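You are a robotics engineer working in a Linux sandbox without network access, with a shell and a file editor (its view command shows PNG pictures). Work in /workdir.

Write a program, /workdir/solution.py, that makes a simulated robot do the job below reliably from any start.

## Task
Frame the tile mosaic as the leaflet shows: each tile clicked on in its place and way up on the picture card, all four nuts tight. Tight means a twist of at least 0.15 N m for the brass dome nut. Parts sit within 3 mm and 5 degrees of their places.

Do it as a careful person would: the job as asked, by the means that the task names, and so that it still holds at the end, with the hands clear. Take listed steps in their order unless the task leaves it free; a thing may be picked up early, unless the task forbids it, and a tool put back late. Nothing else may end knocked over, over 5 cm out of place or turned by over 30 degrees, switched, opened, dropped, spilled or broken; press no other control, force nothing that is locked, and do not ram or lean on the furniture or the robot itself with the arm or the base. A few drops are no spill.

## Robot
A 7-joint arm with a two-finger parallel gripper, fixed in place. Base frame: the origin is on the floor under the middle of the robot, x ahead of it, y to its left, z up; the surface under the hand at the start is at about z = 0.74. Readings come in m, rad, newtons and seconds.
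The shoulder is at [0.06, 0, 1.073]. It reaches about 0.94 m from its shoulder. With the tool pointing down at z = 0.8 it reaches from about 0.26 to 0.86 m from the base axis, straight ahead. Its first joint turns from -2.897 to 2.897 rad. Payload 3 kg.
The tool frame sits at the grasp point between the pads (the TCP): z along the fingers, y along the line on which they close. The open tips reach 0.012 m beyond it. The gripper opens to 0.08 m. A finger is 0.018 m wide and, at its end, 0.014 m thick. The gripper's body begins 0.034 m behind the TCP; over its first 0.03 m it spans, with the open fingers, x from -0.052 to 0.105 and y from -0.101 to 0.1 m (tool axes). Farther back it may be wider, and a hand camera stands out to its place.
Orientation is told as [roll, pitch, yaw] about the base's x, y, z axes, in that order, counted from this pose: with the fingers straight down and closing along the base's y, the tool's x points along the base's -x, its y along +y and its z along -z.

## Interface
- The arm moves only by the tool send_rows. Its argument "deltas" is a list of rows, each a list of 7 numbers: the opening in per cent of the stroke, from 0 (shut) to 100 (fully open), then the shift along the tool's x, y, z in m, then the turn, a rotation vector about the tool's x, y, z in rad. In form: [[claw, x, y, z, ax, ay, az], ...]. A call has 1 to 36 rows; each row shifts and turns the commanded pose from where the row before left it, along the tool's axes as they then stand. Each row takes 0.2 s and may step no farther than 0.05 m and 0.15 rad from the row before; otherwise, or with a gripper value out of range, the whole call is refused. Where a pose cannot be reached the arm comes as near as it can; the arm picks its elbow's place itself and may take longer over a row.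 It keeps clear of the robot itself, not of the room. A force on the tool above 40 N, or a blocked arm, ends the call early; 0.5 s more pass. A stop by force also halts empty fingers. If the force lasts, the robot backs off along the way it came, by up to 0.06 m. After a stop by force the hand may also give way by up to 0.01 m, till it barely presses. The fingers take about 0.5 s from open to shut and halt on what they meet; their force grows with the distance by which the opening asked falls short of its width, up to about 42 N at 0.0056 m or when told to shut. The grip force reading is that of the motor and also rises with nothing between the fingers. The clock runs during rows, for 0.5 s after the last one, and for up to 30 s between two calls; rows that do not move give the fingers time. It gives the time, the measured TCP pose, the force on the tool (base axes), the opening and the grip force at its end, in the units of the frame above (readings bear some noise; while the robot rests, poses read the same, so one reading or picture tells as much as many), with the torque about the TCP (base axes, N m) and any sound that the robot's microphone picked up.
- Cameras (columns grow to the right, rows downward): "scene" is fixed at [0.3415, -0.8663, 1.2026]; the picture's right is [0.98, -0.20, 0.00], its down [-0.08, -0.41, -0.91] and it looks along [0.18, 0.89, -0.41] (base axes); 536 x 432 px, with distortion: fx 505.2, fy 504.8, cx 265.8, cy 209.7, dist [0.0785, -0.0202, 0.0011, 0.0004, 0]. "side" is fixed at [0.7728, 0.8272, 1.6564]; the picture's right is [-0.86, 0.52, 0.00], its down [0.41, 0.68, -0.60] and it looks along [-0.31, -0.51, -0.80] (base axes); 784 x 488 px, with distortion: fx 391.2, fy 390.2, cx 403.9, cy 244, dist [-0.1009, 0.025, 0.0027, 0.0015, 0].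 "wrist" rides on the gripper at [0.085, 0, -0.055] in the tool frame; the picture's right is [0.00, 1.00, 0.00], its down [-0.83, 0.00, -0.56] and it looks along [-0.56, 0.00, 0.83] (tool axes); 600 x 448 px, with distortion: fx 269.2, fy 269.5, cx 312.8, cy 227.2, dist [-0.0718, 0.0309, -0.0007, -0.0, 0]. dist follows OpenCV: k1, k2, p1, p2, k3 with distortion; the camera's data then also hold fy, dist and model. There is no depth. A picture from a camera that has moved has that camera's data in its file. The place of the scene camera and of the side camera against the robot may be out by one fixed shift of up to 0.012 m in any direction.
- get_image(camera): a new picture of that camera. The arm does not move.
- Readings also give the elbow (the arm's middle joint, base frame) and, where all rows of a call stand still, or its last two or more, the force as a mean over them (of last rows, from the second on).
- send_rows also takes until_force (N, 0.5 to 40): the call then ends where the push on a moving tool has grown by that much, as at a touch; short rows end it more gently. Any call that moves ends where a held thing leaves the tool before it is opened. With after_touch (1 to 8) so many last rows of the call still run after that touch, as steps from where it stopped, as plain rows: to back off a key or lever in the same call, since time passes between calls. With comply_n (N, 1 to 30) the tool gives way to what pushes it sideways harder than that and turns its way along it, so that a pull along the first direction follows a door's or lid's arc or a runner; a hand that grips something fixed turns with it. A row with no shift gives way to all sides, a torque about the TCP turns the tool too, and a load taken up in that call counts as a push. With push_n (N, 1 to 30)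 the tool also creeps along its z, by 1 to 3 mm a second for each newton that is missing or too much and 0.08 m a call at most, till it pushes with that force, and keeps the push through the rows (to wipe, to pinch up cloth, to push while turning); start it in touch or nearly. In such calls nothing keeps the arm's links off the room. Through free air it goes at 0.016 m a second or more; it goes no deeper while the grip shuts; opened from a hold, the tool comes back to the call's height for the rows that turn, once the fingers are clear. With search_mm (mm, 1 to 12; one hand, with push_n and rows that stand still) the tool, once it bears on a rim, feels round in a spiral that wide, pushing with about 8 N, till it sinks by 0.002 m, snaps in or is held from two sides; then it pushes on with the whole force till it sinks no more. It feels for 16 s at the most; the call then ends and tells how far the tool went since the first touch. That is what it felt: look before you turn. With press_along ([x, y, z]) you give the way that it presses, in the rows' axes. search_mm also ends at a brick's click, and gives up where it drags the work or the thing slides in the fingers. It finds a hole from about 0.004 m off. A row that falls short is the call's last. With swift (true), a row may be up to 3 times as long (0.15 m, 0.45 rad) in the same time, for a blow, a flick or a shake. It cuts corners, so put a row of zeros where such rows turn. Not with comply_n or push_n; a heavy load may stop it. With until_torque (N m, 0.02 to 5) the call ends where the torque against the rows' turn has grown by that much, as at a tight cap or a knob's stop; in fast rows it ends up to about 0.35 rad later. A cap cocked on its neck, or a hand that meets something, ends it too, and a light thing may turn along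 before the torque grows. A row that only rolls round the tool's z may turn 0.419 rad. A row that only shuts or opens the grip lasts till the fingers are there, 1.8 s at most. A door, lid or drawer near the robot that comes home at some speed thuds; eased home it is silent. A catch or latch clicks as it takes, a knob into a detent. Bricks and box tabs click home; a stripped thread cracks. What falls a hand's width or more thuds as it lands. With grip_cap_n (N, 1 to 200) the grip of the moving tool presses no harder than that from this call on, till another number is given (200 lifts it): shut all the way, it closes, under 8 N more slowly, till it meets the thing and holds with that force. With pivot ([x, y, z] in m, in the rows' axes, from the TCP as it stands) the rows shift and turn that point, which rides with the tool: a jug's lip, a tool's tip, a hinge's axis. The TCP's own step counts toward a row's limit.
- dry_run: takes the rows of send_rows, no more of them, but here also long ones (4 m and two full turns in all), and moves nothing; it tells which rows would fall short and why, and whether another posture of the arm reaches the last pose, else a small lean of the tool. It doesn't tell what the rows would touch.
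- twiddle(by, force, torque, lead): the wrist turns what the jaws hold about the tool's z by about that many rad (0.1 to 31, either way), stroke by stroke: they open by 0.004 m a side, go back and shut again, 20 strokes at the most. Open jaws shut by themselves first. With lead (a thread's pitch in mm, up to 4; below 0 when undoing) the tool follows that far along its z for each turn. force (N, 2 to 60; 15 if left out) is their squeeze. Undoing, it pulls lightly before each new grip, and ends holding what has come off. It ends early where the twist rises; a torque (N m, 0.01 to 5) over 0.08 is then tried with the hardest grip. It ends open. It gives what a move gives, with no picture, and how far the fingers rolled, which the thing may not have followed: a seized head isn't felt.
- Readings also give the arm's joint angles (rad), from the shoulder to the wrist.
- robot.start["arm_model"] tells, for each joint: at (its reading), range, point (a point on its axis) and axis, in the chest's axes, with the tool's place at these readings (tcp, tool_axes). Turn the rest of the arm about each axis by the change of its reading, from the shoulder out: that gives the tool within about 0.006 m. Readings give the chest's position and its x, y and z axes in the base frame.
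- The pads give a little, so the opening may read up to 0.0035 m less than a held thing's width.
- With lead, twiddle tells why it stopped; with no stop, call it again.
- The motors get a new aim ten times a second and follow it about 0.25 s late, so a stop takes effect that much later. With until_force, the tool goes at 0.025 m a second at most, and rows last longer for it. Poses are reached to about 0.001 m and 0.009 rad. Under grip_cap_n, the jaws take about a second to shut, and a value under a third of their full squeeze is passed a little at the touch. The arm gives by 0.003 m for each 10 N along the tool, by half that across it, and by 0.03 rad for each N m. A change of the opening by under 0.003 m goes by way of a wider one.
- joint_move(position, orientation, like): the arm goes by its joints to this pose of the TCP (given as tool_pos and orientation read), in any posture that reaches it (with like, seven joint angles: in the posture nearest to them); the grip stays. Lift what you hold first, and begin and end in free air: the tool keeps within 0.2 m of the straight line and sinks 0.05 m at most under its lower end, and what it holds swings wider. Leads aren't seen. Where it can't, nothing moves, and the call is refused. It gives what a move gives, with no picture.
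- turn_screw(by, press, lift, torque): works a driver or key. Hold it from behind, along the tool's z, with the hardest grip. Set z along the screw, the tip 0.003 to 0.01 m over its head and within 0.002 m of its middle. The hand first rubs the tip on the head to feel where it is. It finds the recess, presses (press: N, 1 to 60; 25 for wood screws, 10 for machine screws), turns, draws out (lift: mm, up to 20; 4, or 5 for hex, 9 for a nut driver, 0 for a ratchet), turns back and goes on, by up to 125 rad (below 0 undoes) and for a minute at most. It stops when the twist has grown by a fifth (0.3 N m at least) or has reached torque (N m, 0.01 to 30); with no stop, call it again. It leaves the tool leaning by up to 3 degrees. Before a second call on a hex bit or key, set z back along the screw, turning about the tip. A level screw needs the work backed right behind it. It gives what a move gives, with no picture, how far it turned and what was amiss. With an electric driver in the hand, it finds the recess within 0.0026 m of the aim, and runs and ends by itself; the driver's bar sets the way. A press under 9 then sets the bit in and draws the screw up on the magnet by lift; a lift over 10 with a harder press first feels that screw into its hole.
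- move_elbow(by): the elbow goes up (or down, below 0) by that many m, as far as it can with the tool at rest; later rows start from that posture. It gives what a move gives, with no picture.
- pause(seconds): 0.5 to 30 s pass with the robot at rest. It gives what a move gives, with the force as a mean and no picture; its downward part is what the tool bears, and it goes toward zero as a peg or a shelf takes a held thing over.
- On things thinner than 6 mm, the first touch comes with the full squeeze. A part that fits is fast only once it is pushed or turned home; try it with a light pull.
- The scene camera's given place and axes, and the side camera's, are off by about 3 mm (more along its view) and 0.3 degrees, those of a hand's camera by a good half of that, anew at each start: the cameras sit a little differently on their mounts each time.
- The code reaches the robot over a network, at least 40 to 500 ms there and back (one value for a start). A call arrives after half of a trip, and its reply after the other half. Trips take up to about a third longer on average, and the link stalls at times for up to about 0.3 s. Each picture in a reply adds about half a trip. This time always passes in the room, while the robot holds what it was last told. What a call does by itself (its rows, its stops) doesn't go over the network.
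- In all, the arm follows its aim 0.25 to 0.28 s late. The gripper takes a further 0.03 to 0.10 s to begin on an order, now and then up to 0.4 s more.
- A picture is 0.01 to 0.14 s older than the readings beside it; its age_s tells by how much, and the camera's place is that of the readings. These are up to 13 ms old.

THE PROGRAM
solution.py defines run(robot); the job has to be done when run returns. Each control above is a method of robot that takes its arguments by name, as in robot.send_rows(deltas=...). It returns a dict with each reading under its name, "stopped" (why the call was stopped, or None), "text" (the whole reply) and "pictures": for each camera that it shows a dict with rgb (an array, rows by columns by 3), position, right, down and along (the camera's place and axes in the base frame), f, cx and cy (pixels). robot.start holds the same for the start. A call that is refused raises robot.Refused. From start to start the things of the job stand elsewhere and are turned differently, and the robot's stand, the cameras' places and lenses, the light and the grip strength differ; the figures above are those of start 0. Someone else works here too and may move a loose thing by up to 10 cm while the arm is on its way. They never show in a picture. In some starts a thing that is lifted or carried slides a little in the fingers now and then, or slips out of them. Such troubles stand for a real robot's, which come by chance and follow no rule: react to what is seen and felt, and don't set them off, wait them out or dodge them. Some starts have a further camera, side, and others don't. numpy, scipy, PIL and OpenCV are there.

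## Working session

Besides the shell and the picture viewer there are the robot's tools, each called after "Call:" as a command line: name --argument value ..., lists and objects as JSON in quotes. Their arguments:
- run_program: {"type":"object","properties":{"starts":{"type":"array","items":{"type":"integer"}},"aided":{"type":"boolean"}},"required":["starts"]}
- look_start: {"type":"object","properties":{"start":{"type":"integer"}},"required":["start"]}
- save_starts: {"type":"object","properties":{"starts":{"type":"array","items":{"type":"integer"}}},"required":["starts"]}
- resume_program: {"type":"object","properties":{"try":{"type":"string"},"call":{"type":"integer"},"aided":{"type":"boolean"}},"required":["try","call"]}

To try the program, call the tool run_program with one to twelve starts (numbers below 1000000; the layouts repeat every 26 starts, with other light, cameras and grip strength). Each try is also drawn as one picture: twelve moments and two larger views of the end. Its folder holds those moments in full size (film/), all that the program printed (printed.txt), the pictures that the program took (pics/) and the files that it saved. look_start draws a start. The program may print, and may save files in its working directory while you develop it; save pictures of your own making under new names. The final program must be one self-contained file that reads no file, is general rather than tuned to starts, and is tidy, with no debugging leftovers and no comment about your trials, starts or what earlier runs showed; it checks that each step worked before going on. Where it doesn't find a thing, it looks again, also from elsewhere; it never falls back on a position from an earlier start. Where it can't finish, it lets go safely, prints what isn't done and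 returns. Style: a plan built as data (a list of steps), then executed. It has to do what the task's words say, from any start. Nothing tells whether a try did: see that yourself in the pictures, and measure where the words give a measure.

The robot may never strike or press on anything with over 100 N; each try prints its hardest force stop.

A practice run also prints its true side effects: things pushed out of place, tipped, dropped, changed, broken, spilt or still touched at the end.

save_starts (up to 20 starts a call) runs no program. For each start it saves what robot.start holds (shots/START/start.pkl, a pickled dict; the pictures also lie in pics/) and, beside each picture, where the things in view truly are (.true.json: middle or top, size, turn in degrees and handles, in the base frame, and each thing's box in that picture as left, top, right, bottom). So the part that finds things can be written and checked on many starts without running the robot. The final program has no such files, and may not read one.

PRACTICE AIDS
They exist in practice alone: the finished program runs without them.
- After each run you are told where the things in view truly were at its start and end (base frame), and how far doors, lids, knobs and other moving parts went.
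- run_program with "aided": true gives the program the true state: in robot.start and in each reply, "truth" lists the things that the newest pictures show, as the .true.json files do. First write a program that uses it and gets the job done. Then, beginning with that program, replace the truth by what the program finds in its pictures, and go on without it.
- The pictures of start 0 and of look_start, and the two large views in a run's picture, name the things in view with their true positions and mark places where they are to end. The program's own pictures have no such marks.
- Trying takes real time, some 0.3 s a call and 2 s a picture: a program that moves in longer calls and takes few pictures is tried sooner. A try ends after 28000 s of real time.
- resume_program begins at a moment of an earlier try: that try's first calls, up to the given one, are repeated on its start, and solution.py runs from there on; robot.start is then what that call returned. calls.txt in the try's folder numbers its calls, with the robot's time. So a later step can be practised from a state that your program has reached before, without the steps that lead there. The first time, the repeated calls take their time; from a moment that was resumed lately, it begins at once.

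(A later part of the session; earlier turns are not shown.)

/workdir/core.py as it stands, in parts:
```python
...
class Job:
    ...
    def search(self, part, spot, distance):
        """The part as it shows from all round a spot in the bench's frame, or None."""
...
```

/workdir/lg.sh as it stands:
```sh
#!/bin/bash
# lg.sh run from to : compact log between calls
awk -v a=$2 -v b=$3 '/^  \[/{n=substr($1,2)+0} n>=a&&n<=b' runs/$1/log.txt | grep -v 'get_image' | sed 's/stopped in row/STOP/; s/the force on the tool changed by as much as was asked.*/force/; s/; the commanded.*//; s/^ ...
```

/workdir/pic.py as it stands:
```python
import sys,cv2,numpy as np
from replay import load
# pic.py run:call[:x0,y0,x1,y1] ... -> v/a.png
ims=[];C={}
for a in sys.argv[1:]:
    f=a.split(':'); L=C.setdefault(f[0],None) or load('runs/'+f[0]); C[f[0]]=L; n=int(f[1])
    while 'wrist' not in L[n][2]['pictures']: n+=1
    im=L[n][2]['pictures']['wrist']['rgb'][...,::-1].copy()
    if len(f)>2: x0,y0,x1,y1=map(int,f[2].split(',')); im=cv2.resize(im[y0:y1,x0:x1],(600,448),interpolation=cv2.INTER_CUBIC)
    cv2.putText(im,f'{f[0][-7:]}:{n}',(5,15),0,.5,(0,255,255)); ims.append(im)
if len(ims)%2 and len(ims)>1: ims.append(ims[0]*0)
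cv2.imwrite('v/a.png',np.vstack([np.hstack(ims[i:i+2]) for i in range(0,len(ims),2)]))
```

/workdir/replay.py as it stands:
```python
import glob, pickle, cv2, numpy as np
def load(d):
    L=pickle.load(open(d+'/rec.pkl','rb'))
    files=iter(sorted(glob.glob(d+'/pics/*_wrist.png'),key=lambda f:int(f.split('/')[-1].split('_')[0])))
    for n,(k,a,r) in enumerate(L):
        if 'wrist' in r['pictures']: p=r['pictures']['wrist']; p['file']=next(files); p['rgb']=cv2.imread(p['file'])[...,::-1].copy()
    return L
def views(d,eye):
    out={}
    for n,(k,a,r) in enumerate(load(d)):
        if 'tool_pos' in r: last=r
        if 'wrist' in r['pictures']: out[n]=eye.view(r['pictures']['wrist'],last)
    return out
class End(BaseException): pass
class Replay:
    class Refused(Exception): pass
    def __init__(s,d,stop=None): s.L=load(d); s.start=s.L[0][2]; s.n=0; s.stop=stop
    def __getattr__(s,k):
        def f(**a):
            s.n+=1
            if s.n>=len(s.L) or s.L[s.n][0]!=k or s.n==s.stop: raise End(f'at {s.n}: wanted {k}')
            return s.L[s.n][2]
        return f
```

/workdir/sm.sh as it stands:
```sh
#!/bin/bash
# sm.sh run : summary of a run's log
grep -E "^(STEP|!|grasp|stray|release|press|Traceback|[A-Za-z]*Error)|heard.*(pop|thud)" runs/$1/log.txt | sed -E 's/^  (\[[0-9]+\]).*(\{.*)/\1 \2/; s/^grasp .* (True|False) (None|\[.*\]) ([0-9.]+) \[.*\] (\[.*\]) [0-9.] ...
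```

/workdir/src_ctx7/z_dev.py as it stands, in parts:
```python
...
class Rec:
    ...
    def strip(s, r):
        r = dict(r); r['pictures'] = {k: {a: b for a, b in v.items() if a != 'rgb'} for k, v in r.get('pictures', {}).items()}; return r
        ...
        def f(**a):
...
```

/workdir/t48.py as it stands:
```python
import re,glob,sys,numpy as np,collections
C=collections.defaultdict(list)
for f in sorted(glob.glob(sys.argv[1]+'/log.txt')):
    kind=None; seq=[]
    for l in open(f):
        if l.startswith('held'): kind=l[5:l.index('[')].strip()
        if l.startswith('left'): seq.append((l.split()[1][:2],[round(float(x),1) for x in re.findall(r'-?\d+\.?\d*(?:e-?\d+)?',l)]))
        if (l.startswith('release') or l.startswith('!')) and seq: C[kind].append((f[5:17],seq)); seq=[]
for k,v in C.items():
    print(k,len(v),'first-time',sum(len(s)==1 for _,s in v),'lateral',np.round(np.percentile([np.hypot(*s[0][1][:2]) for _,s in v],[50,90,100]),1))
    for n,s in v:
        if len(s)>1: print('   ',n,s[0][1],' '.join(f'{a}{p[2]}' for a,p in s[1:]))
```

```bash
cd /workdir && cat > ends.py <<'EOF'
# ends.py RUNPREFIX : montage of a top-down view of the finished board from each run's last pictures (no dev log needed)
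import sys,glob,json,cv2,numpy as np
ims=[]
for d in sorted(glob.glob(f'runs/{sys.argv[1]}_start*')):
    fs=sorted(glob.glob(d+'/pics/*_wrist.png'),key=lambda f:int(f.split('/')[-1].split('_')[0]))
    im=cv2.imread(fs[-2])[60:330,40:560]; im=cv2.rotate(im,cv2.ROTATE_180); im=cv2.resize(im,(416,216),interpolation=cv2.INTER_AREA)
    cv2.putText(im,d.split('start')[1],(4,16),0,.6,(0,255,255),2); ims.append(im)
while len(ims)%3: ims.append(ims[0]*0)
cv2.imwrite('v/a.png',np.vstack([np.hstack(ims[i:i+3]) for i in range(0,len(ims),3)]))
EOF
python3 ends.py 037; python3 t48.py 'runs/037_*'; for s in 211 227 210; do echo == $s; ./sm.sh 037_start$s 130; done
```

```text
tile 118 first-time 86 lateral [0.6 1.1 1.7]
    037_start208 [0.6, 0.8, 4.8] lo5.2 lo5.6 fe0.1
    037_start208 [0.4, 0.3, 4.1] lo0.1
    037_start208 [0.9, 1.4, 4.7] lo-0.3
    037_start208 [0.2, 0.7, 4.9] lo-0.0
    037_start208 [0.1, 0.7, 4.6] lo2.3
    037_start209 [-0.4, 0.9, 4.7] lo4.8 lo5.0 fe-0.1
    037_start209 [1.0, -0.3, 5.2] lo5.0 lo5.2 fe-0.0
    037_start209 [1.5, -0.1, 5.0] lo4.7 lo5.1 fe-0.3
    037_start209 [0.1, -0.3, 4.6] lo4.8 lo4.8 fe-0.1
    037_start210 [0.6, 0.2, 4.9] lo4.8 lo5.3 fe0.5
    037_start210 [-0.1, -0.8, 5.5] lo5.1 lo5.1 fe-0.2
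    037_start211 [0.1, 0.0, 5.1] lo0.5
    037_start211 [0.1, -1.4, 5.3] lo5.0 lo5.3 fe0.1
    037_start211 [-0.3, 0.2, 4.0] lo0.1
    037_start211 [0.2, 0.1, 4.6] lo2.0
    037_start213 [0.0, 0.3, 4.0] lo-0.2
    037_start213 [0.5, 0.1, 4.6] lo2.6
    037_start219 [0.6, -1.1, 4.6] lo0.3
    037_start219 [0.2, -0.8, 4.9] lo0.5
    037_start219 [0.6, 0.1, 4.4] lo0.1
    037_start220 [-0.1, 0.3, 4.7] lo2.5
    037_start222 [-0.3, 0.8, 5.0] lo4.5 lo4.4 fe-0.3
    037_start225 [0.2, -0.9, 4.1] lo-0.1
    037_start225 [1.1, -0.0, 5.6] lo5.3 lo5.3 fe0.4
    037_start225 [0.9, 0.9, 5.2] lo4.7 lo5.0 fe0.5
    037_start227 [1.0, -0.3, 5.2] lo4.7 lo4.5 fe0.1
    037_start227 [0.6, 1.0, 5.9] lo5.9 lo5.6 fe-0.3
    037_start227 [0.2, 0.3, 4.5] lo3.2
    037_start230 [-0.3, 0.2, 4.1] lo-0.0
    037_start230 [-0.2, -0.0, 5.1] lo4.9 lo4.9 fe-0.0
    037_start230 [-0.1, -0.1, 4.1] lo2.5
    037_start230 [1.0, -0.1, 5.2] lo4.9 lo5.2 fe0.7
long rail 24 first-time 22 lateral [0.8 1.3 2.1]
    037_start219 [0.2, -0.9, 20.9] lo-0.5
    037_start220 [-1.3, -1.3, 13.9] lo14.1 lo14.2 fe-0.8
short rail 26 first-time 15 lateral [0.5 1.1 1.5]
    037_start209 [0.5, 1.4, 9.3] lo9.2 lo9.2 fe-0.4
    037_start210 [-0.6, -0.6, 6.0] lo5.9 lo22.0 fe18.2 fe5.9 lo21.5 al17.6 fe5.1 fe-0.2
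    037_start219 [0.1, -0.3, 5.0] lo5.0 lo5.0 fe-0.7
    037_start219 [1.0, -0.5, 5.4] lo5.1 lo5.1 fe-0.3
    037_start220 [0.5, 0.0, 3.4] lo3.1 lo3.0 fe2.7 fe-0.6
    037_start225 [-0.1, -0.2, 3.1] lo2.8 lo2.9 fe-0.1
    037_start225 [-0.0, -0.4, 8.8] lo-0.2
    037_start227 [0.5, -0.8, 5.4] lo5.3 lo21.1 fe17.3 fe5.1 lo5.4 al17.5 fe5.3 fe5.4
    037_start227 [0.7, 0.1, 8.7] lo-0.4
    037_start227 [1.2, 0.7, 8.8] lo6.5 lo7.4 fe0.6
    037_start230 [-0.5, 0.7, 9.3] lo5.2 lo5.2 fe-0.6
nut 49 first-time 47 lateral [0.6 1.5 2.6]
    037_start208 [2.1, -0.6, 1.7] lo1.7 lo6.0 fe-0.1
    037_start209 [2.4, -1.1, 1.7] lo1.6 lo6.3 fe0.0
== 211
STEP click on tile 3 of the top row 67
! click on tile 3 of the top row: the jaws shut to 0.000 m, not on the tile
STEP click on tile 5 of the bottom row 178
 g False None 2.17 [1.3286 0.7 0. ]
stray 0.9 [333.4 1.8066 7.7848] 0.05 False True
STEP click on tile 2 of the bottom row 215
! click on tile 2 of the bottom row: no tile for it lies on the table
STEP click on tile 2 of the bottom row 233
stray 0.96 [-253.1821 -218.4206 6.6307] 0.02 False True
 g True None 1.33 [0.6113 0. 0. ]
release 0.003551555986273499 0.0036
press 8 9
STEP click on tile 4 of the bottom row 301
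 g True None 1.32 [0.2711 0. 0. ]
release 0.002967867048761238 0.003
press 9 10
STEP lay the top rail 328
 g True None 0.55 [-2.319 0. 0. ]
release 0.009799712645501312 0.0284
STEP lay the bottom rail 347
 g True None 0.51 [-2.3379 0. 0. ]
release 0.011932198771588859 0.0298
STEP lay the left rail 365
 g True None 0.59 [-1.071 0. 0. ]
release 0.00965098162900521 0.0193
STEP lay the right rail 390
 g True None 0.95 [-0.778 0. 0. ]
release 0.008985639476078026 0.019
STEP put on the bottom right nut 554
! put on the bottom right nut: the nut does not sit right
STEP put on the bottom right nut 574
stray 0.88 [233.2224 -92.6444 7.4972] 3.11 False False
 g False None 0.7 [-0.3247 -0.35 0.0009]
stray 0.9 [ 304.8507 -102.0461 7.6001] 0.01 False True
STEP put on the top left nut 677
 g False None 0.3 [-1.659 -0.15 0. ]
stray 0.91 [458.9409 -78.5933 7.7842] 0.03 False True
STEP look the mosaic over 770
! The mosaic is framed.
== 227
STEP click on tile 1 of the top row 32
press 0 1
STEP click on tile 3 of the top row 66
! click on tile 3 of the top row: the part has slipped from the jaws
STEP click on tile 3 of the top row 74
stray 0.92 [28.5759 15.1441 26.6199] 0.25 False False
 g False None 0.72 [-0.7603 0. 0.2387]
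stray 0.82 [-119.7988 161.5303 10.606 ] 0.13 False False
 g False None 0.1 [1.0014 0. 0.0979]
! click on tile 3 of the top row: the jaws shut to 0.000 m, not on the tile
STEP click on tile 3 of the top row 110
stray 0.9 [-147.8557 157.0414 7.0103] 0.04 False True
! click on tile 3 of the top row: the part has slipped from the jaws
STEP click on tile 3 of the top row 127
stray 0.88 [-84.0584 135.8195 9.537 ] 0.13 False False
 g False None 0.58 [ 0.296 0. -0.0161]
stray 0.81 [-120.7734 160.1809 9.1615] 0.1 False False
 g False None 0.1 [ 0.9876 0. -0.0958]
stray 0.82 [-121.2096 161.6951 10.7341] 0.14 False False
 g False None 0.09 [ 0.9486 0. -0.0857]
stray 0.84 [-121.2328 164.2794 9.3029] 0.1 False True
STEP click on tile 4 of the top row 221
press 3 4
STEP click on tile 3 of the bottom row 275
! click on tile 3 of the bottom row: the part has slipped from the jaws
STEP click on tile 3 of the bottom row 283
stray 0.93 [489.1774 -7.9797 7.0548] 0.03 False True
! click on tile 3 of the bottom row: the part has slipped from the jaws
STEP click on tile 3 of the bottom row 301
stray 0.84 [ 15.6456 -48.335 26.6317] 0.21 False False
 g False None 0.01 [ 2.0506 0. -0.0115]
stray 0.92 [ 238.834 -141.5534 8.0492] 0.08 False True
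STEP click on tile 2 of the bottom row 371
 g True None 1.59 [-1.9747 0. 0. ]
release 0.0024971399635865333 0.0025
press 8 9
STEP click on tile 4 of the bottom row 393
 g True None 1.28 [2.303 0. 0. ]
release 0.0023501063113566334 0.0024
press 9 10
STEP lay the top rail 422
 g True None 0.58 [2.2138 0. 0. ]
release 0.00992110214980129 0.0288
STEP lay the bottom rail 440
! lay the bottom rail: no long rail for it lies on the table
STEP lay the bottom rail 458
stray 0.83 [ -32.9334 -242.4056 10.1644] 0.0 False True
 g True None 0.82 [2.3546 0. 0. ]
release 0.010904508957172222 0.0297
STEP lay the left rail 524
 g True None 0.54 [-2.1853 0. 0. ]
! lay the left rail: the short rail does not go down into its place
STEP lay the left rail 552
stray 0.8 [-260.2621 2.1393 10.118 ] 0.01 False True
 g True None 0.51 [-2.3312 0. 0. ]
release 0.009514364998699424 0.019
STEP lay the right rail 589
 g True None 0.51 [-2.4848 0. 0. ]
release 0.011378911609296872 0.018
STEP look the mosaic over 894
! The mosaic is framed.
== 210
STEP click on tile 2 of the bottom row 152
 g True None 1.7 [1.2243 0. 0. ]
release None 0.0
[164] {'heard': 'pop'}
press 8 9
press 8 9
press 8 9
press 8 9
STEP click on tile 4 of the bottom row 182
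 g True None 1.26 [1.3411 0. 0. ]
! click on tile 4 of the bottom row: the part has slipped from the jaws
STEP click on tile 4 of the bottom row 193
stray 0.89 [ 66.9061 -32.3571 26.2593] 0.04 True False
press 9 10
STEP lay the top rail 213
 g True None 0.95 [0.7958 0. 0. ]
release 0.011783422966475837 0.0285
STEP lay the bottom rail 232
 g True None 0.5 [0.8009 0. 0. ]
release 0.01181227517252898 0.0295
STEP lay the left rail 252
 g True None 0.52 [2.3996 0. 0. ]
! lay the left rail: the short rail does not go down into its place
STEP lay the left rail 283
stray 0.8 [-259.7654 -4.7421 10.1478] 0.01 False True
 g True None 0.52 [2.3515 0. 0. ]
release 0.010925560587820168 0.0189
[315] {'heard': 'pop, pop'}
press 8 10
press 9 10
STEP lay the right rail 325
 g True None 0.8 [0.617 0. 0. ]
release 0.011449821139385051 0.0191
STEP look the mosaic over 628
! The mosaic is framed.
```

View /workdir/v/a.png

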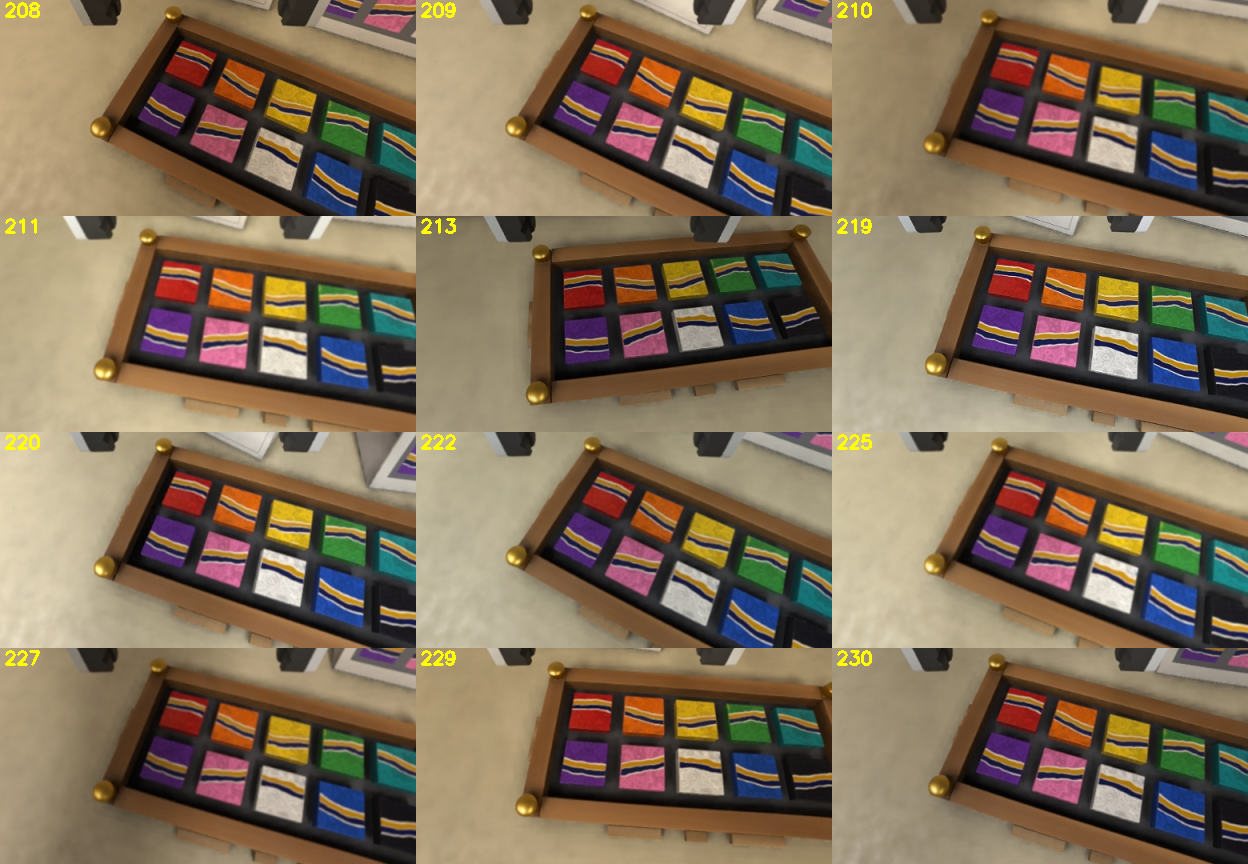

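```bash
cd /workdir && ./lg.sh 037_start210 258 283 190; ./lg.sh 037_start210 310 316 190
```

```text
[258] n=3 claw=40.0 sum=[-1.1 -0.1 -0.7] | t 569.6 [0.7214 -0.2311 0.7849] [0.002 0.006 2.403] F [0.07 0.16 0.29] M [-0.02 -0.01 0.0] w 0.0398  
[259] until_force=6 n=9 claw=40.0 sum=[-0.1 -0.  24.1] | t 572.3 [0.7203 -0.2307 0.7598] [0.002 0.006 2.403] F [0.1 -0.5 0.2] M [-0.03 0.01 0.0] w 0.0398  
[260] grip_cap_n=24 n=1 claw=0.0 sum=[0. 0. 0.] | t 573.4 [0.7203 -0.2307 0.7599] [0.004 0.004 2.403] F [0.09 -0.05 0.0] M [-0.01 0.02 0.01] w 0.0214  
[261] grip_cap_n=200 n=1 claw=0.0 sum=[0. 0. 0.] | t 574.4 [0.7203 -0.2307 0.7599] [0.004 0.004 2.403] F [0.28 -0.14 0.32] M [-0.01 0.0 0.01] w 0.0214  
[262] n=6 claw=0.0 sum=[  0.2   0.2 -62. ] | t 576.4 [0.7209 -0.231 0.8224] [0.003 -0.002 2.403] F [-0.2 0.2 -1.2] M [-0.02 0.01 0.0] w 0.0214  
[263] n=5 claw=0.0 sum=[-50.2  61.1   0.7] | t 578.2 [0.6443 -0.2416 0.8227] [0.002 0.009 2.354] F [-0.81 0.13 -0.51] M [0.01 0.0 0.02] w 0.0214  
held short rail [-0.2856  0.3027  0.1298] [ 0.035  -3.5251  1.8761] 0.84 0.84
board 0.65 [ 0.2646 -0.1945  0.    ] 1.8396726063153546
[265] n=4 claw=0.0 sum=[-2.3  0.5 28.7] | t 580.2 [0.6415 -0.2402 0.7939] [-0.002 0.005 2.36] F [0.41 0.18 -0.9] M [-0.04 0.02 0.02] w 0.0214  
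[266] n=3 claw=0.0 sum=[ 0.9 -0.4 -0.1] | t 581.5 [0.6422 -0.2404 0.7938] [-0.002 0.005 2.36] F [-0.27 0.14 -0.26] M [0.03 -0.03 -0.01] w 0.0214  
[267] until_force=6 n=21 claw=0.0 sum=[-0.1  0.  24.8] | t 585.7 [0.6419 -0.2411 0.778] [-0.002 0.017 2.36] F [0.4 0.0 0.6] M [0.01 -0.05 0.02] w 0.0214 STOP 17: force
left align [-0.5533 -0.5584  6.0045]
[268] until_force=6 n=8 claw=0.0 sum=[-0.2  0.   9. ] | t 587.3 [0.6422 -0.2408 0.7779] [0.004 0.016 2.356] F [-0.4 0.0 0.6] M [-0.05 -0.04 0.0] w 0.0214 STOP 4: force
left lower [-0.2533 -0.2584  5.9045]
held short rail [ 5.7845  0.131  -0.2473] [-0.0235 35.2905  0.6501] 0.62 0.85
board 0.54 [0.7124 0.1187 0.0001] 2.0359536983925794
[270] n=2 claw=0.0 sum=[  0.3   0.1 -16. ] | t 589.4 [0.6424 -0.2407 0.7931] [-0.003 0.005 2.356] F [0.1 0.4 -1.1] M [-0.01 -0.02 0.02] w 0.0214  
[271] n=3 claw=0.0 sum=[-4.9  0.2 -0.8] | t 590.8 [0.6388 -0.2373 0.7939] [0.005 -0.024 2.356] F [0.19 0.12 -0.7] M [0.0 0.03 0.01] w 0.0214  
left look [-0.0255  0.0838 21.9856]
[272] until_force=6 n=21 claw=0.0 sum=[ 0.6 -0.1 25. ] | t 593.0 [0.6382 -0.2371 0.7901] [0.005 -0.028 2.356] F [-0.2 -0.3 0.8] M [0.09 0.11 -0.01] w 0.0214 STOP 7: force
left feel [-0.6255  0.2838 18.1856]
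[273] push_n=6 search_mm=4 n=3 claw=0.0 sum=[0. 0. 0.] | t 600.8 [0.6411 -0.2405 0.7778] [0.004 0.042 2.354] F [0.0 0.04 4.22] M [-0.1 -0.05 -0.01] w 0.0214 STOP 3: it sank and bears again o
left feel [ 2.2745 -3.1162  5.8856]
held short rail [ 0.0547 -0.0432  0.6693] [-0.018  -7.5329  0.535 ] 0.78 0.78
board 0.54 [ 0.5567 -0.725   0.    ] -1.0358389175350582
[275] n=2 claw=0.0 sum=[  0.7   0.1 -16.7] | t 602.8 [0.6408 -0.2406 0.7945] [0.002 0.039 2.355] F [0.4 -1.1 -0.4] M [0.0 0.02 -0.01] w 0.0214  
[276] n=3 claw=0.0 sum=[-4.1 -1.  -0.2] | t 604.1 [0.6388 -0.2365 0.7941] [-0.003 -0.024 2.355] F [-0.04 0.13 -0.25] M [-0.04 0.0 0.0] w 0.0214  
[277] n=3 claw=0.0 sum=[ 0.2  0.5 -0.4] | t 605.4 [0.6389 -0.2361 0.7951] [0.005 -0.023 2.355] F [0.0 -0.06 -0.35] M [0.01 -0.01 0.01] w 0.0214  
[278] n=3 claw=0.0 sum=[0.4 0.8 0.6] | t 606.8 [0.6392 -0.2378 0.7939] [-0.006 -0.016 2.355] F [-0.05 0.14 -0.8] M [-0.02 0.01 -0.01] w 0.0214  
[279] n=3 claw=0.0 sum=[-1.  -0.2 -0.6] | t 608.1 [0.6383 -0.2372 0.794] [0.005 -0.023 2.363] F [0.06 0.14 -0.82] M [0.01 -0.02 -0.02] w 0.0214  
left look [-0.2839 -0.2374 21.4582]
[280] n=3 claw=0.0 sum=[ 0.  -0.4 -0.5] | t 609.5 [0.6384 -0.2373 0.7947] [0.005 -0.023 2.354] F [0.1 -0.11 -0.53] M [0.02 -0.02 -0.04] w 0.0214  
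[281] until_force=6 n=21 claw=0.0 sum=[ 0.6 -0.1 25.2] | t 611.7 [0.6387 -0.2371 0.7901] [-0.005 -0.018 2.354] F [-1.0 -0.2 0.5] M [-0.02 0.0 0.01] w 0.0214 STOP 7: force
left align [ 0.1161 -0.1374 17.5582]
[282] push_n=6 search_mm=4 n=3 claw=0.0 sum=[0. 0. 0.] | t 619.6 [0.6407 -0.2399 0.7776] [0.008 0.012 2.354] F [-0.26 -0.16 4.45] M [-0.05 -0.07 0.0] w 0.0214 STOP 3: it sank and bears again
left feel [ 2.1161 -2.9374  5.0582]
[283] push_n=6 search_mm=4 n=3 claw=0.0 sum=[0. 0. 0.] | t 624.5 [0.6427 -0.2411 0.7723] [0.01 -0.019 2.358] F [-1.0 0.1 4.69] M [-0.02 -0.03 0.03] w 0.0214 STOP 3: it sank and bears again o
left feel [ 4.1161 -4.1374 -0.2418]
! lay the left rail: the short rail does not go down into its place
STEP lay the left rail 283
held short rail [-0.3069  0.2066  0.205 ] [-0.003   1.5986  4.9913] 0.81 0.81
board 0.64 [-0.0184 -0.13   -0.    ] 0.6679344779312837
[311] n=4 claw=0.0 sum=[-0.5 -0.3 27.6] | t 692.7 [0.6439 -0.2416 0.7949] [-0.002 0.002 2.356] F [-0.1 -0.33 -0.7] M [-0.01 -0.02 0.02] w 0.0212  
[312] n=3 claw=0.0 sum=[-0.6  0.1 -0.2] | t 694.1 [0.6432 -0.2413 0.7946] [0.001 -0.007 2.363] F [-0.13 0.16 -0.82] M [0.01 -0.02 0.01] w 0.0212  
[313] until_force=6 n=21 claw=0.0 sum=[ 0.2 -0.  24.5] | t 699.0 [0.6432 -0.2406 0.7728] [0.002 0.0 2.363] F [0.1 0.5 3.0] M [-0.06 0.03 -0.03] w 0.0212  
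left align [-0.2131  0.6349 -0.2714]
release 0.010925560587820168 0.0189
[314] n=3 claw=0.0 sum=[ -0.    0.  -10.9] | t 700.4 [0.6428 -0.2405 0.7806] [0.002 -0.004 2.363] F [0.0 -0.6 -1.0] M [0.01 -0.02 -0.02] w 0.0212  
[315] n=1 claw=31.2 sum=[0. 0. 0.] | t 701.6 [0.6435 -0.24 0.7815] [0.0 -0.004 2.365] F [1.52 0.79 0.0] M [-0.01 -0.03 0.02] w 0.0307  {'heard': 'pop pop'}
[316] n=12 claw=31.2 sum=[ -0.3   0.  -75. ] | t 704.8 [0.6437 -0.2402 0.8567] [0.002 -0.004 2.363] F [-0.11 0.28 -0.1] M [-0.02 -0.01 0.01] w 0.0313  
press 8 10
```

```bash
cd /workdir && ./lg.sh 037_start211 560 570 190; grep -B3 -A2 "40 N\|rose above\|above 40" runs/037_start229/log.txt | cut -c1-260 | head -12
```

```text
[560] grip_cap_n=24 n=1 claw=0.0 sum=[0. 0. 0.] | t 1377.5 [0.7028 0.0449 0.7544] [-0.002 0.001 1.847] F [-0.18 -0.02 -0.17] M [0.0 0.01 0.02] w 0.0217  
[561] n=6 claw=0.0 sum=[  0.1  -0.1 -62. ] | t 1379.7 [0.7013 0.0452 0.8172] [-0.002 0.001 1.847] F [-0.5 -1.2 -0.8] M [0.0 0.02 0.01] w 0.0217  
[562] n=20 claw=0.0 sum=[589.5 251.2   1. ] | t 1384.6 [0.3195 -0.5094 0.8154] [0.004 0.0 0.785] F [-0.13 -0.59 -0.36] M [0.0 -0.01 -0.03] w 0.0217  
held nut [-2.3583  0.2296  1.7954] [0. 0. 0.] 0.64 0.79
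board 0.6 [ 0.1998 -1.0604 -0.0001] -0.2859904621262416
[564] n=3 claw=0.0 sum=[ 2.3 -2.9 15.2] | t 1386.8 [0.32 -0.5134 0.8006] [0.002 0.0 0.796] F [0.04 -0.17 -0.38] M [0.04 -0.01 -0.01] w 0.0217  
[565] until_force=6 n=8 claw=0.0 sum=[-0.  -0.   9.4] | t 1389.1 [0.32 -0.5144 0.7943] [0.003 0.0 0.796] F [0.2 -0.4 0.6] M [-0.01 0.03 0.02] w 0.0217 STOP 7: force
left align [ 0.1128 -1.347   0.1421]
release 0.0 0.0025
[566] n=1 claw=31.7 sum=[0. 0. 0.] | t 1390.3 [0.32 -0.5137 0.7944] [0.003 0.0 0.796] F [-0.1 -0.09 -0.14] M [-0.02 0.01 -0.01] w 0.0313  
[567] n=12 claw=31.7 sum=[ -0.    0.2 -75. ] | t 1393.6 [0.3203 -0.514 0.8679] [0.004 0.0 0.794] F [0.06 -0.01 -0.06] M [-0.02 0.01 0.0] w 0.0313  
confirm the bottom right nut 0.19 [-0.488  -0.0019  0.0434] [0.1528 0.4662 0.0157]
[569] n=19 claw=31.7 sum=[ -9.3 -14.5 -34.8] | t 1398.8 [0.3338 -0.5318 0.9021] [0.0 0.19 -1.096] F [0.01 0.11 0.18] M [-0.04 0.04 0.01] w 0.0313  
confirm the bottom right nut 0.35 [-0.8626  0.0087 -0.0512] [ 0.7478 -0.2116  0.056 ]
left align [ 0.2468  0.4695 -1.2577]
release 0.010947835146759075 0.0299
  [276] send n=3 claw=0.0 sum=[  0.1   0.  -10.9] | t 581.3 [0.4524, 0.31, 0.7815] [0.002, 0.012, -0.785] F [0.7, 0.6, -0.4] M [-0.03, -0.05, 0.01] w 0.0213  
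  [277] send n=1 claw=31.3 sum=[0. 0. 0.] | t 582.1 [0.4526, 0.3102, 0.7825] [0.004, 0.012, -0.787] F [-1.31, -0.98, 1.89] M [0.02, -0.08, 0.01] w 0.0313 stopped in row 1: the force on the tool passed its limit at 40 N (the readings are from af 
  [278] send n=1 claw=31.3 sum=[0. 0. 0.] | t 583.5 [0.4525, 0.3102, 0.7825] [0.005, 0.012, -0.785] F [-0.23, -0.02, 0.3] M [-0.01, 0.0, 0.03] w 0.0314  
  [279] send n=12 claw=31.3 sum=[  0.9   0.4 -75. ] | t 586.5 [0.4522, 0.3099, 0.8572] [0.005, 0.012, -0.785] F [0.09, -0.17, 0.03] M [-0.01, 0.01, -0.01] w 0.0314  
```

```bash
cd /workdir && python3 pic.py 037_start211:563:190,180,430,360 037_start211:568:190,130,430,310 037_start227:102 037_start227:150
```

```text
(no output)
```

View /workdir/v/a.png

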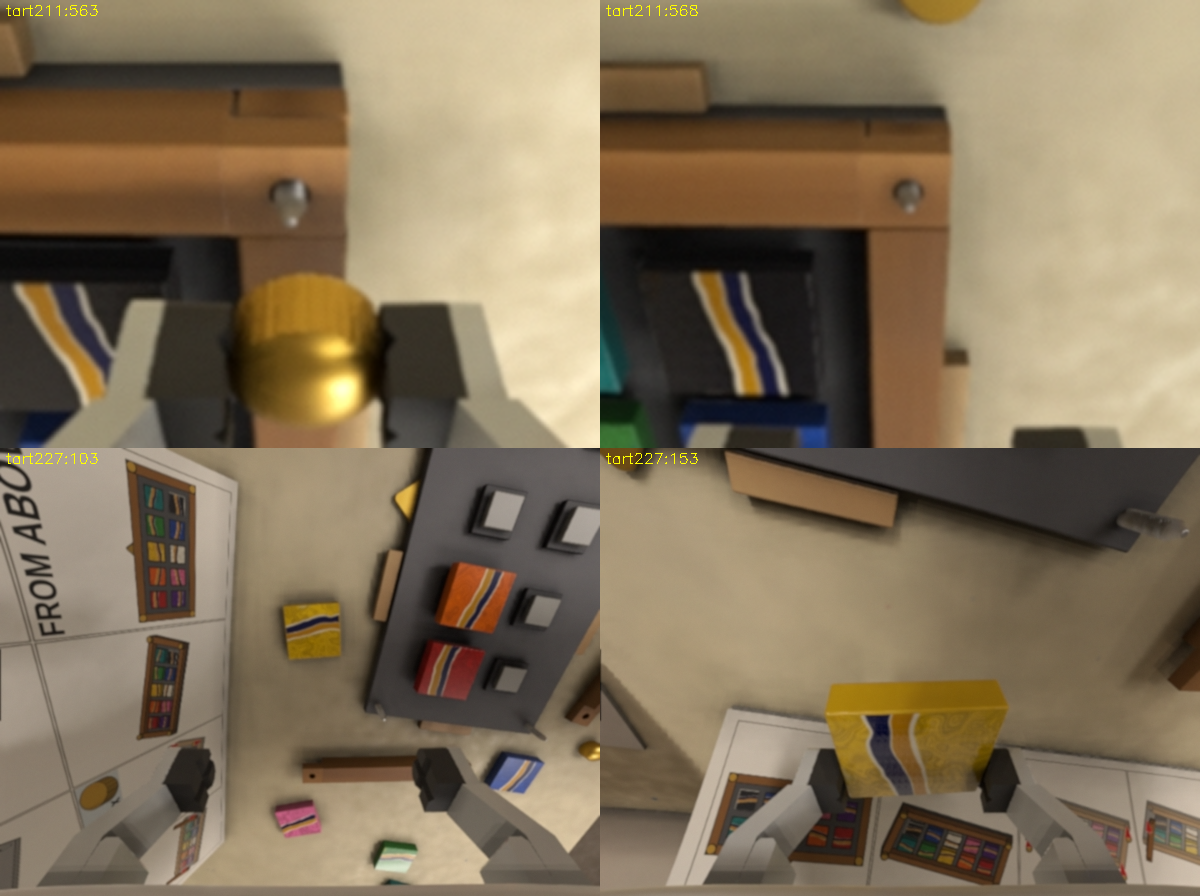

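```bash
cd /workdir && cat runs/03[5-7]_*/log.txt | grep "^held nut" | tr -d '[]' | awk '{d=sqrt($3*$3+$5*$5); if(d>1.2||$9<0.8) printf "%.1f,%.1f(%.2f>%.2f) ", $3,$5,$9,$10; else {n++; sx+=$3; sz+=$5; q+=$10}} END{print "\nrest",n,sx/n,sz/n,q/n}'; for f in runs/03[5-7]_*/log.txt; do awk -v f=${f:5:12} '/^held nut/{gsub(/[][]/," "); d=sqrt($3*$3+$5*$5); if(d>1.5){printf "\n%s:%d held %.1f,%.1f (%.2f>%.2f)", f,n,$3,$5,$9,$10; on=1; next} else if(on) printf " held %.1f,%.1f",$3,$5} /get_image/{gsub(/[][]/," "); n=$1} on&&/^left/{gsub(/[][]/," "); printf " %s(%.1f,%.1f,%.1f)",$2,$3,$4,$5} on&&/^confirm/{printf " conf %s",$6; on=0} /^!/{if(on) printf " %s",substr($0,1,50); on=0}' $f; done
```

```text
-1.3,0.6(0.89>0.89) -4.0,2.9(0.58>0.79) -1.1,1.0(0.89>0.89) -0.6,-1.7(0.25>0.80) -1.2,0.6(0.89>0.89) -1.1,0.6(0.85>0.85) -0.1,0.0(0.79>0.79) -2.9,5.3(0.65>0.79) -2.1,-0.7(0.43>0.98) 3.9,0.8(0.32>0.98) -0.1,-0.0(0.77>0.77) -3.3,-1.8(0.29>0.52) 0.8,-0.7(0.65>0.65) -1.2,0.6(0.96>0.96) -1.2,0.6(0.98>0.98) -0.2,0.1(0.78>0.78) -2.4,1.8(0.64>0.79) 0.2,-0.2(0.79>0.79) -1.5,0.4(0.93>0.93) -1.1,0.6(0.84>0.84) -0.8,-0.9(0.30>0.93) -1.4,0.5(0.98>0.98) -1.3,0.9(0.93>0.93) 
rest 81 -0.377974 0.101428 0.90358

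035_start134:498 held -4.0,2.9 (0.58>0.79) held -0.1,0.7 held -1.1,1.0 align(1.1,0.6,1.2) conf 0.12
035_start134:567 held -0.6,-1.7 (0.25>0.80) held -1.2,0.6 align(0.4,-0.2,-1.1) conf 1.0
035_start148:528 held -2.9,5.3 (0.65>0.79) held 0.6,-1.0 held -0.5,0.0 align(0.3,-0.0,-0.2) conf 0.92
035_start148:663 held -2.1,-0.7 (0.43>0.98) align(1.7,0.2,0.8) conf 1.0
035_start150:709 held 3.9,0.8 (0.32>0.98) held -0.7,0.2 align(-0.8,0.2,-0.7) conf 0.96
036_start139:204 held -3.3,-1.8 (0.29>0.52) align(-0.0,0.1,3.3) lower(-0.0,0.1,3.2) held 0.8,-0.7 look(0.3,-0.4,3.9) feel(-0.8,-5.0,-3.2) conf 0.27
037_start211:563 held -2.4,1.8 (0.64>0.79) align(0.1,-1.3,0.1) conf 0.19
037_start211:611 held -1.5,0.4 (0.93>0.93) align(-0.2,0.9,-0.9) conf 0.85
037_start227:624 held -1.3,0.9 (0.93>0.93) align(-0.2,-0.4,-0.9) conf 0.98
```

```bash
cd /workdir && for f in runs/03[5-7]_*/log.txt; do sed 's/long rail/LR/; s/short rail/SR/' $f | awk -v f=${f:5:3}${f:14:3} '/^held (tile|LR|SR)/{gsub(/[][]/," "); d=sqrt($3*$3+$5*$5); if(d>1.7){printf "\n%s:%d %s %.1f,%.1f t%d (%.2f>%.2f)", f,n,$2,$3,$5,$7,$9,$10; on=1; next} else if(on) printf " h%.1f,%.1f",$3,$5} /get_image/{gsub(/[][]/," "); n=$1} on&&/^left/{gsub(/[][]/," "); printf " %s(%.1f,%.1f,%.1f)",substr($2,1,2),$3,$4,$5} on&&/^(confirm|stray)/{printf " %s",$1; on=0} /^!/{if(on) printf " !"; on=0}'; done | cut -c1-170
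```

```text
035137:157 tile -0.6,6.5 t-27 (0.39>0.88) al(-0.2,0.1,0.4) confirm
035137:172 tile 4.7,0.0 t-5 (0.28>0.86) al(0.2,0.0,0.3) confirm
035139:165 tile 0.1,5.3 t-186 (0.61>0.80) stray
035139:470 SR -2.0,0.4 t27 (0.65>0.81) lo(-1.0,1.7,8.4) fe(-0.3,1.1,4.8) lo(-0.7,1.3,4.9)
035139:473 SR 4.7,-0.9 t32 (0.66>0.85) lo(0.3,-0.3,5.6) al(-0.1,-0.5,6.4) lo(0.4,-0.9,6.0) fe(-2.8,0.6,5.6) !
035139:481 SR -0.7,3.7 t52 (0.34>0.86) stray
035145:189 tile -0.6,4.7 t-21 (0.36>0.96) al(-0.1,-0.1,-0.2) confirm
035145:641 SR -0.4,2.1 t2 (0.91>0.91) stray
035150:273 tile 3.0,0.0 t0 (0.38>0.95) stray
037210:269 SR 5.8,-0.2 t35 (0.62>0.85) lo(-0.0,0.1,22.0) fe(-0.6,0.3,18.2) fe(2.3,-3.1,5.9) h0.1,0.7 lo(-0.3,-0.2,21.5) al(0.1,-0.1,17.6) fe(2.1,-2.9,5.1) fe(4.1,-4.1,-0.
037211:187 tile 4.1,3.6 t2 (0.33>0.71) stray
037213:79 tile 2.1,0.7 t117 (0.32>0.70) stray
037220:198 tile -1.6,-0.4 t-28 (0.68>0.86) al(-1.1,0.5,-0.6) confirm
037220:278 SR 0.2,-1.9 t49 (0.62>0.87) lo(-0.6,-0.7,3.0) fe(-3.2,-3.2,2.7) fe(-2.7,-1.2,-0.6) confirm
037225:151 tile -0.4,3.4 t-1 (0.36>0.93) al(-0.6,-0.1,0.4) confirm
037227:193 tile -4.4,4.2 t-115 (0.35>0.69) stray
037227:542 SR -1.8,0.5 t55 (0.63>0.83) lo(-0.3,0.0,21.1) fe(0.8,0.0,17.3) fe(-0.6,-2.8,5.1) h0.7,-0.3 lo(-0.4,-2.3,5.4) al(0.8,0.2,17.5) fe(-1.7,-2.7,5.3) fe(-1.8,-2.9,5.
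```

```bash
cd /workdir && cat > t54.py <<'EOF'
import re,glob,sys,numpy as np
out={'tile':[],'rail':[]}
for f in sorted(glob.glob(sys.argv[1]+'/log.txt')):
    L=open(f).read().split('\n'); z=None
    for i,l in enumerate(L):
        if l.startswith('STEP'): s=l
        m=re.search(r'\| t \S+ \[(\S+), (\S+), (\S+)\]',l)
        if m: z=float(m[3])
        if l.startswith('left'): left=float(l.strip(']').split()[-1])
        if l.startswith('release') and l.split()[1] not in ('0.0','None'):
            zz=[float(re.search(r'\| t \S+ \[(\S+), (\S+), (\S+)\]',x)[3]) for x in L[i+1:i+5] if '| t' in x]
            k=next(j for j,x in enumerate(L[i+1:i+5]) if 'n=1 ' in x)
            ev=('P' if 'pop' in L[i+1+k] else '')+('F' if '40 N' in L[i+1+k] else '')
            out['tile' if 'tile' in s else 'rail'].append(f"{left:.1f}+{float(l.split()[1])*1e3:.1f}>{left+(zz[k-1]-z)*1e3:.1f}{ev}")
for k,v in out.items(): print(k,len(v),' '.join(v))
EOF
python3 t54.py 'runs/037_*'; grep -c pop runs/037_*/log.txt | tr '\n' ' '; grep -h "release None" runs/037_*/log.txt | wc -l
```

```text
tile 20 3.3+2.3>79.8 2.3+3.3>78.7 2.9+1.8>78.3 2.6+3.0>79.9 2.0+3.6>82.1 2.6+3.0>81.2 3.6+2.0>79.5 2.6+3.0>79.3 3.6+2.0>79.9 3.6+2.0>78.9 2.5+3.1>81.1 3.7+1.9>80.2 3.9+1.7>79.7 2.5+2.3>81.0 3.5+2.1>79.2 3.1+2.5>80.2 3.2+2.4>79.4 2.9+2.7>80.0 3.1+2.5>79.9 2.5+3.1>80.1
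rail 48 -0.0+10.9>10.9 -0.7+11.7>11.1 -0.1+9.8>8.4 -0.3+10.0>7.1P -0.5+10.7>9.3 -0.7+9.8>8.4 -0.4+11.4>9.7 -0.4+10.5>10.4 0.1+11.8>12.3 -0.9+11.8>11.0 -0.3+10.9>7.5P -0.5+11.4>11.8 0.2+9.8>10.1 -1.2+11.9>10.4 -0.7+9.7>7.3 -0.4+9.0>8.5 -0.1+10.9>10.4 -0.9+10.8>9.8 -0.6+11.5>10.5 -0.5+10.5>9.7 -0.5+9.7>9.2 -0.5+9.7>9.8 -0.7+11.6>11.3 -0.3+7.9>7.0 -0.0+11.8>11.9 -0.8+11.8>10.2 -0.6+9.6>8.2 0.1+9.7>9.9 -0.2+10.9>10.2 -0.7+11.7>11.7 -0.9+11.7>10.3 -0.3+10.0>9.1 0.2+10.8>10.8 -0.9+11.8>10.3 -0.1+13.7>13.2 -0.2+10.9>10.6 -0.2+9.9>10.0 -1.1+10.9>9.9 -0.4+9.5>8.9 0.6+11.4>11.8 -1.1+10.9>9.4 -1.3+10.9>7.4F -0.2+10.9>10.6 0.0+11.7>11.9 -0.3+11.0>11.2 -0.4+11.0>9.8 -0.3+10.9>10.4 -0.6+9.6>8.0
runs/037_start208/log.txt:3 runs/037_start209/log.txt:0 runs/037_start210/log.txt:2 runs/037_start211/log.txt:0 runs/037_start213/log.txt:0 runs/037_start219/log.txt:0 runs/037_start220/log.txt:1 runs/037_start222/log.txt:0 runs/037_start225/log.txt:1 runs/037_start227/log.txt:0 runs/037_start229/log.txt:1 runs/037_start230/log.txt:0 4
```

```bash
cd /workdir && sed -i "s/if 'n=1 ' in x)/if 'claw=0.0' not in x)/" t54.py && python3 t54.py 'runs/037_*' | head -1; grep -B9 -A1 "release None" runs/037_start2{08,10,20,25,29}/log.txt | grep -E "left|release|pop|snap" | sed -E 's/\| t.*\{/{/' | cut -c10-150
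```

```text
tile 20 3.3+2.3>5.9 2.3+3.3>2.9 2.9+1.8>3.9 2.6+3.0>5.9 2.0+3.6>6.1 2.6+3.0>4.2 3.6+2.0>4.9 2.6+3.0>4.5 3.6+2.0>5.5 3.6+2.0>5.5 2.5+3.1>4.8 3.7+1.9>5.4 3.9+1.7>5.2 2.5+2.3>5.5 3.5+2.1>5.4 3.1+2.5>4.9 3.2+2.4>5.3 2.9+2.7>5.9 3.1+2.5>5.3 2.5+3.1>5.2
start210/log.txt-  [163] send until_force=6 n=11 claw=0.0 sum=[-0.1  0.  12.1] {'heard': 'snap'}
start210/log.txt-left align [-0.3673  0.4811  0.7847]
start210/log.txt:release None 0.0
start210/log.txt-  [164] send n=1 claw=52.6 sum=[0. 0. 0.] {'heard': 'pop'}
start220/log.txt-  [200] send until_force=6 n=11 claw=0.0 sum=[-0.4  0.  12.7] {'heard': 'snap'}
start220/log.txt-left align [-1.0901  0.4893 -0.6068]
start220/log.txt:release None 0.0
start220/log.txt-  [201] send n=1 claw=52.9 sum=[0. 0. 0.] {'heard': 'pop'}
start225/log.txt-left align [0.8617 0.871  5.2223]
start225/log.txt-left lower [0.6617 0.771  4.7223]
start225/log.txt-left look [0.9834 0.4248 4.9611]
start225/log.txt-  [268] send push_n=6 search_mm=4 n=3 claw=0.0 sum=[0. 0. 0.] {'the tool went since the first touch': [-0.0001, -0.0004, -0.
start225/log.txt-left feel [0.7834 0.0248 0.4611]
start225/log.txt:release None 0.0
start225/log.txt-  [269] send n=1 claw=52.3 sum=[0. 0. 0.] {'heard': 'pop'}
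```

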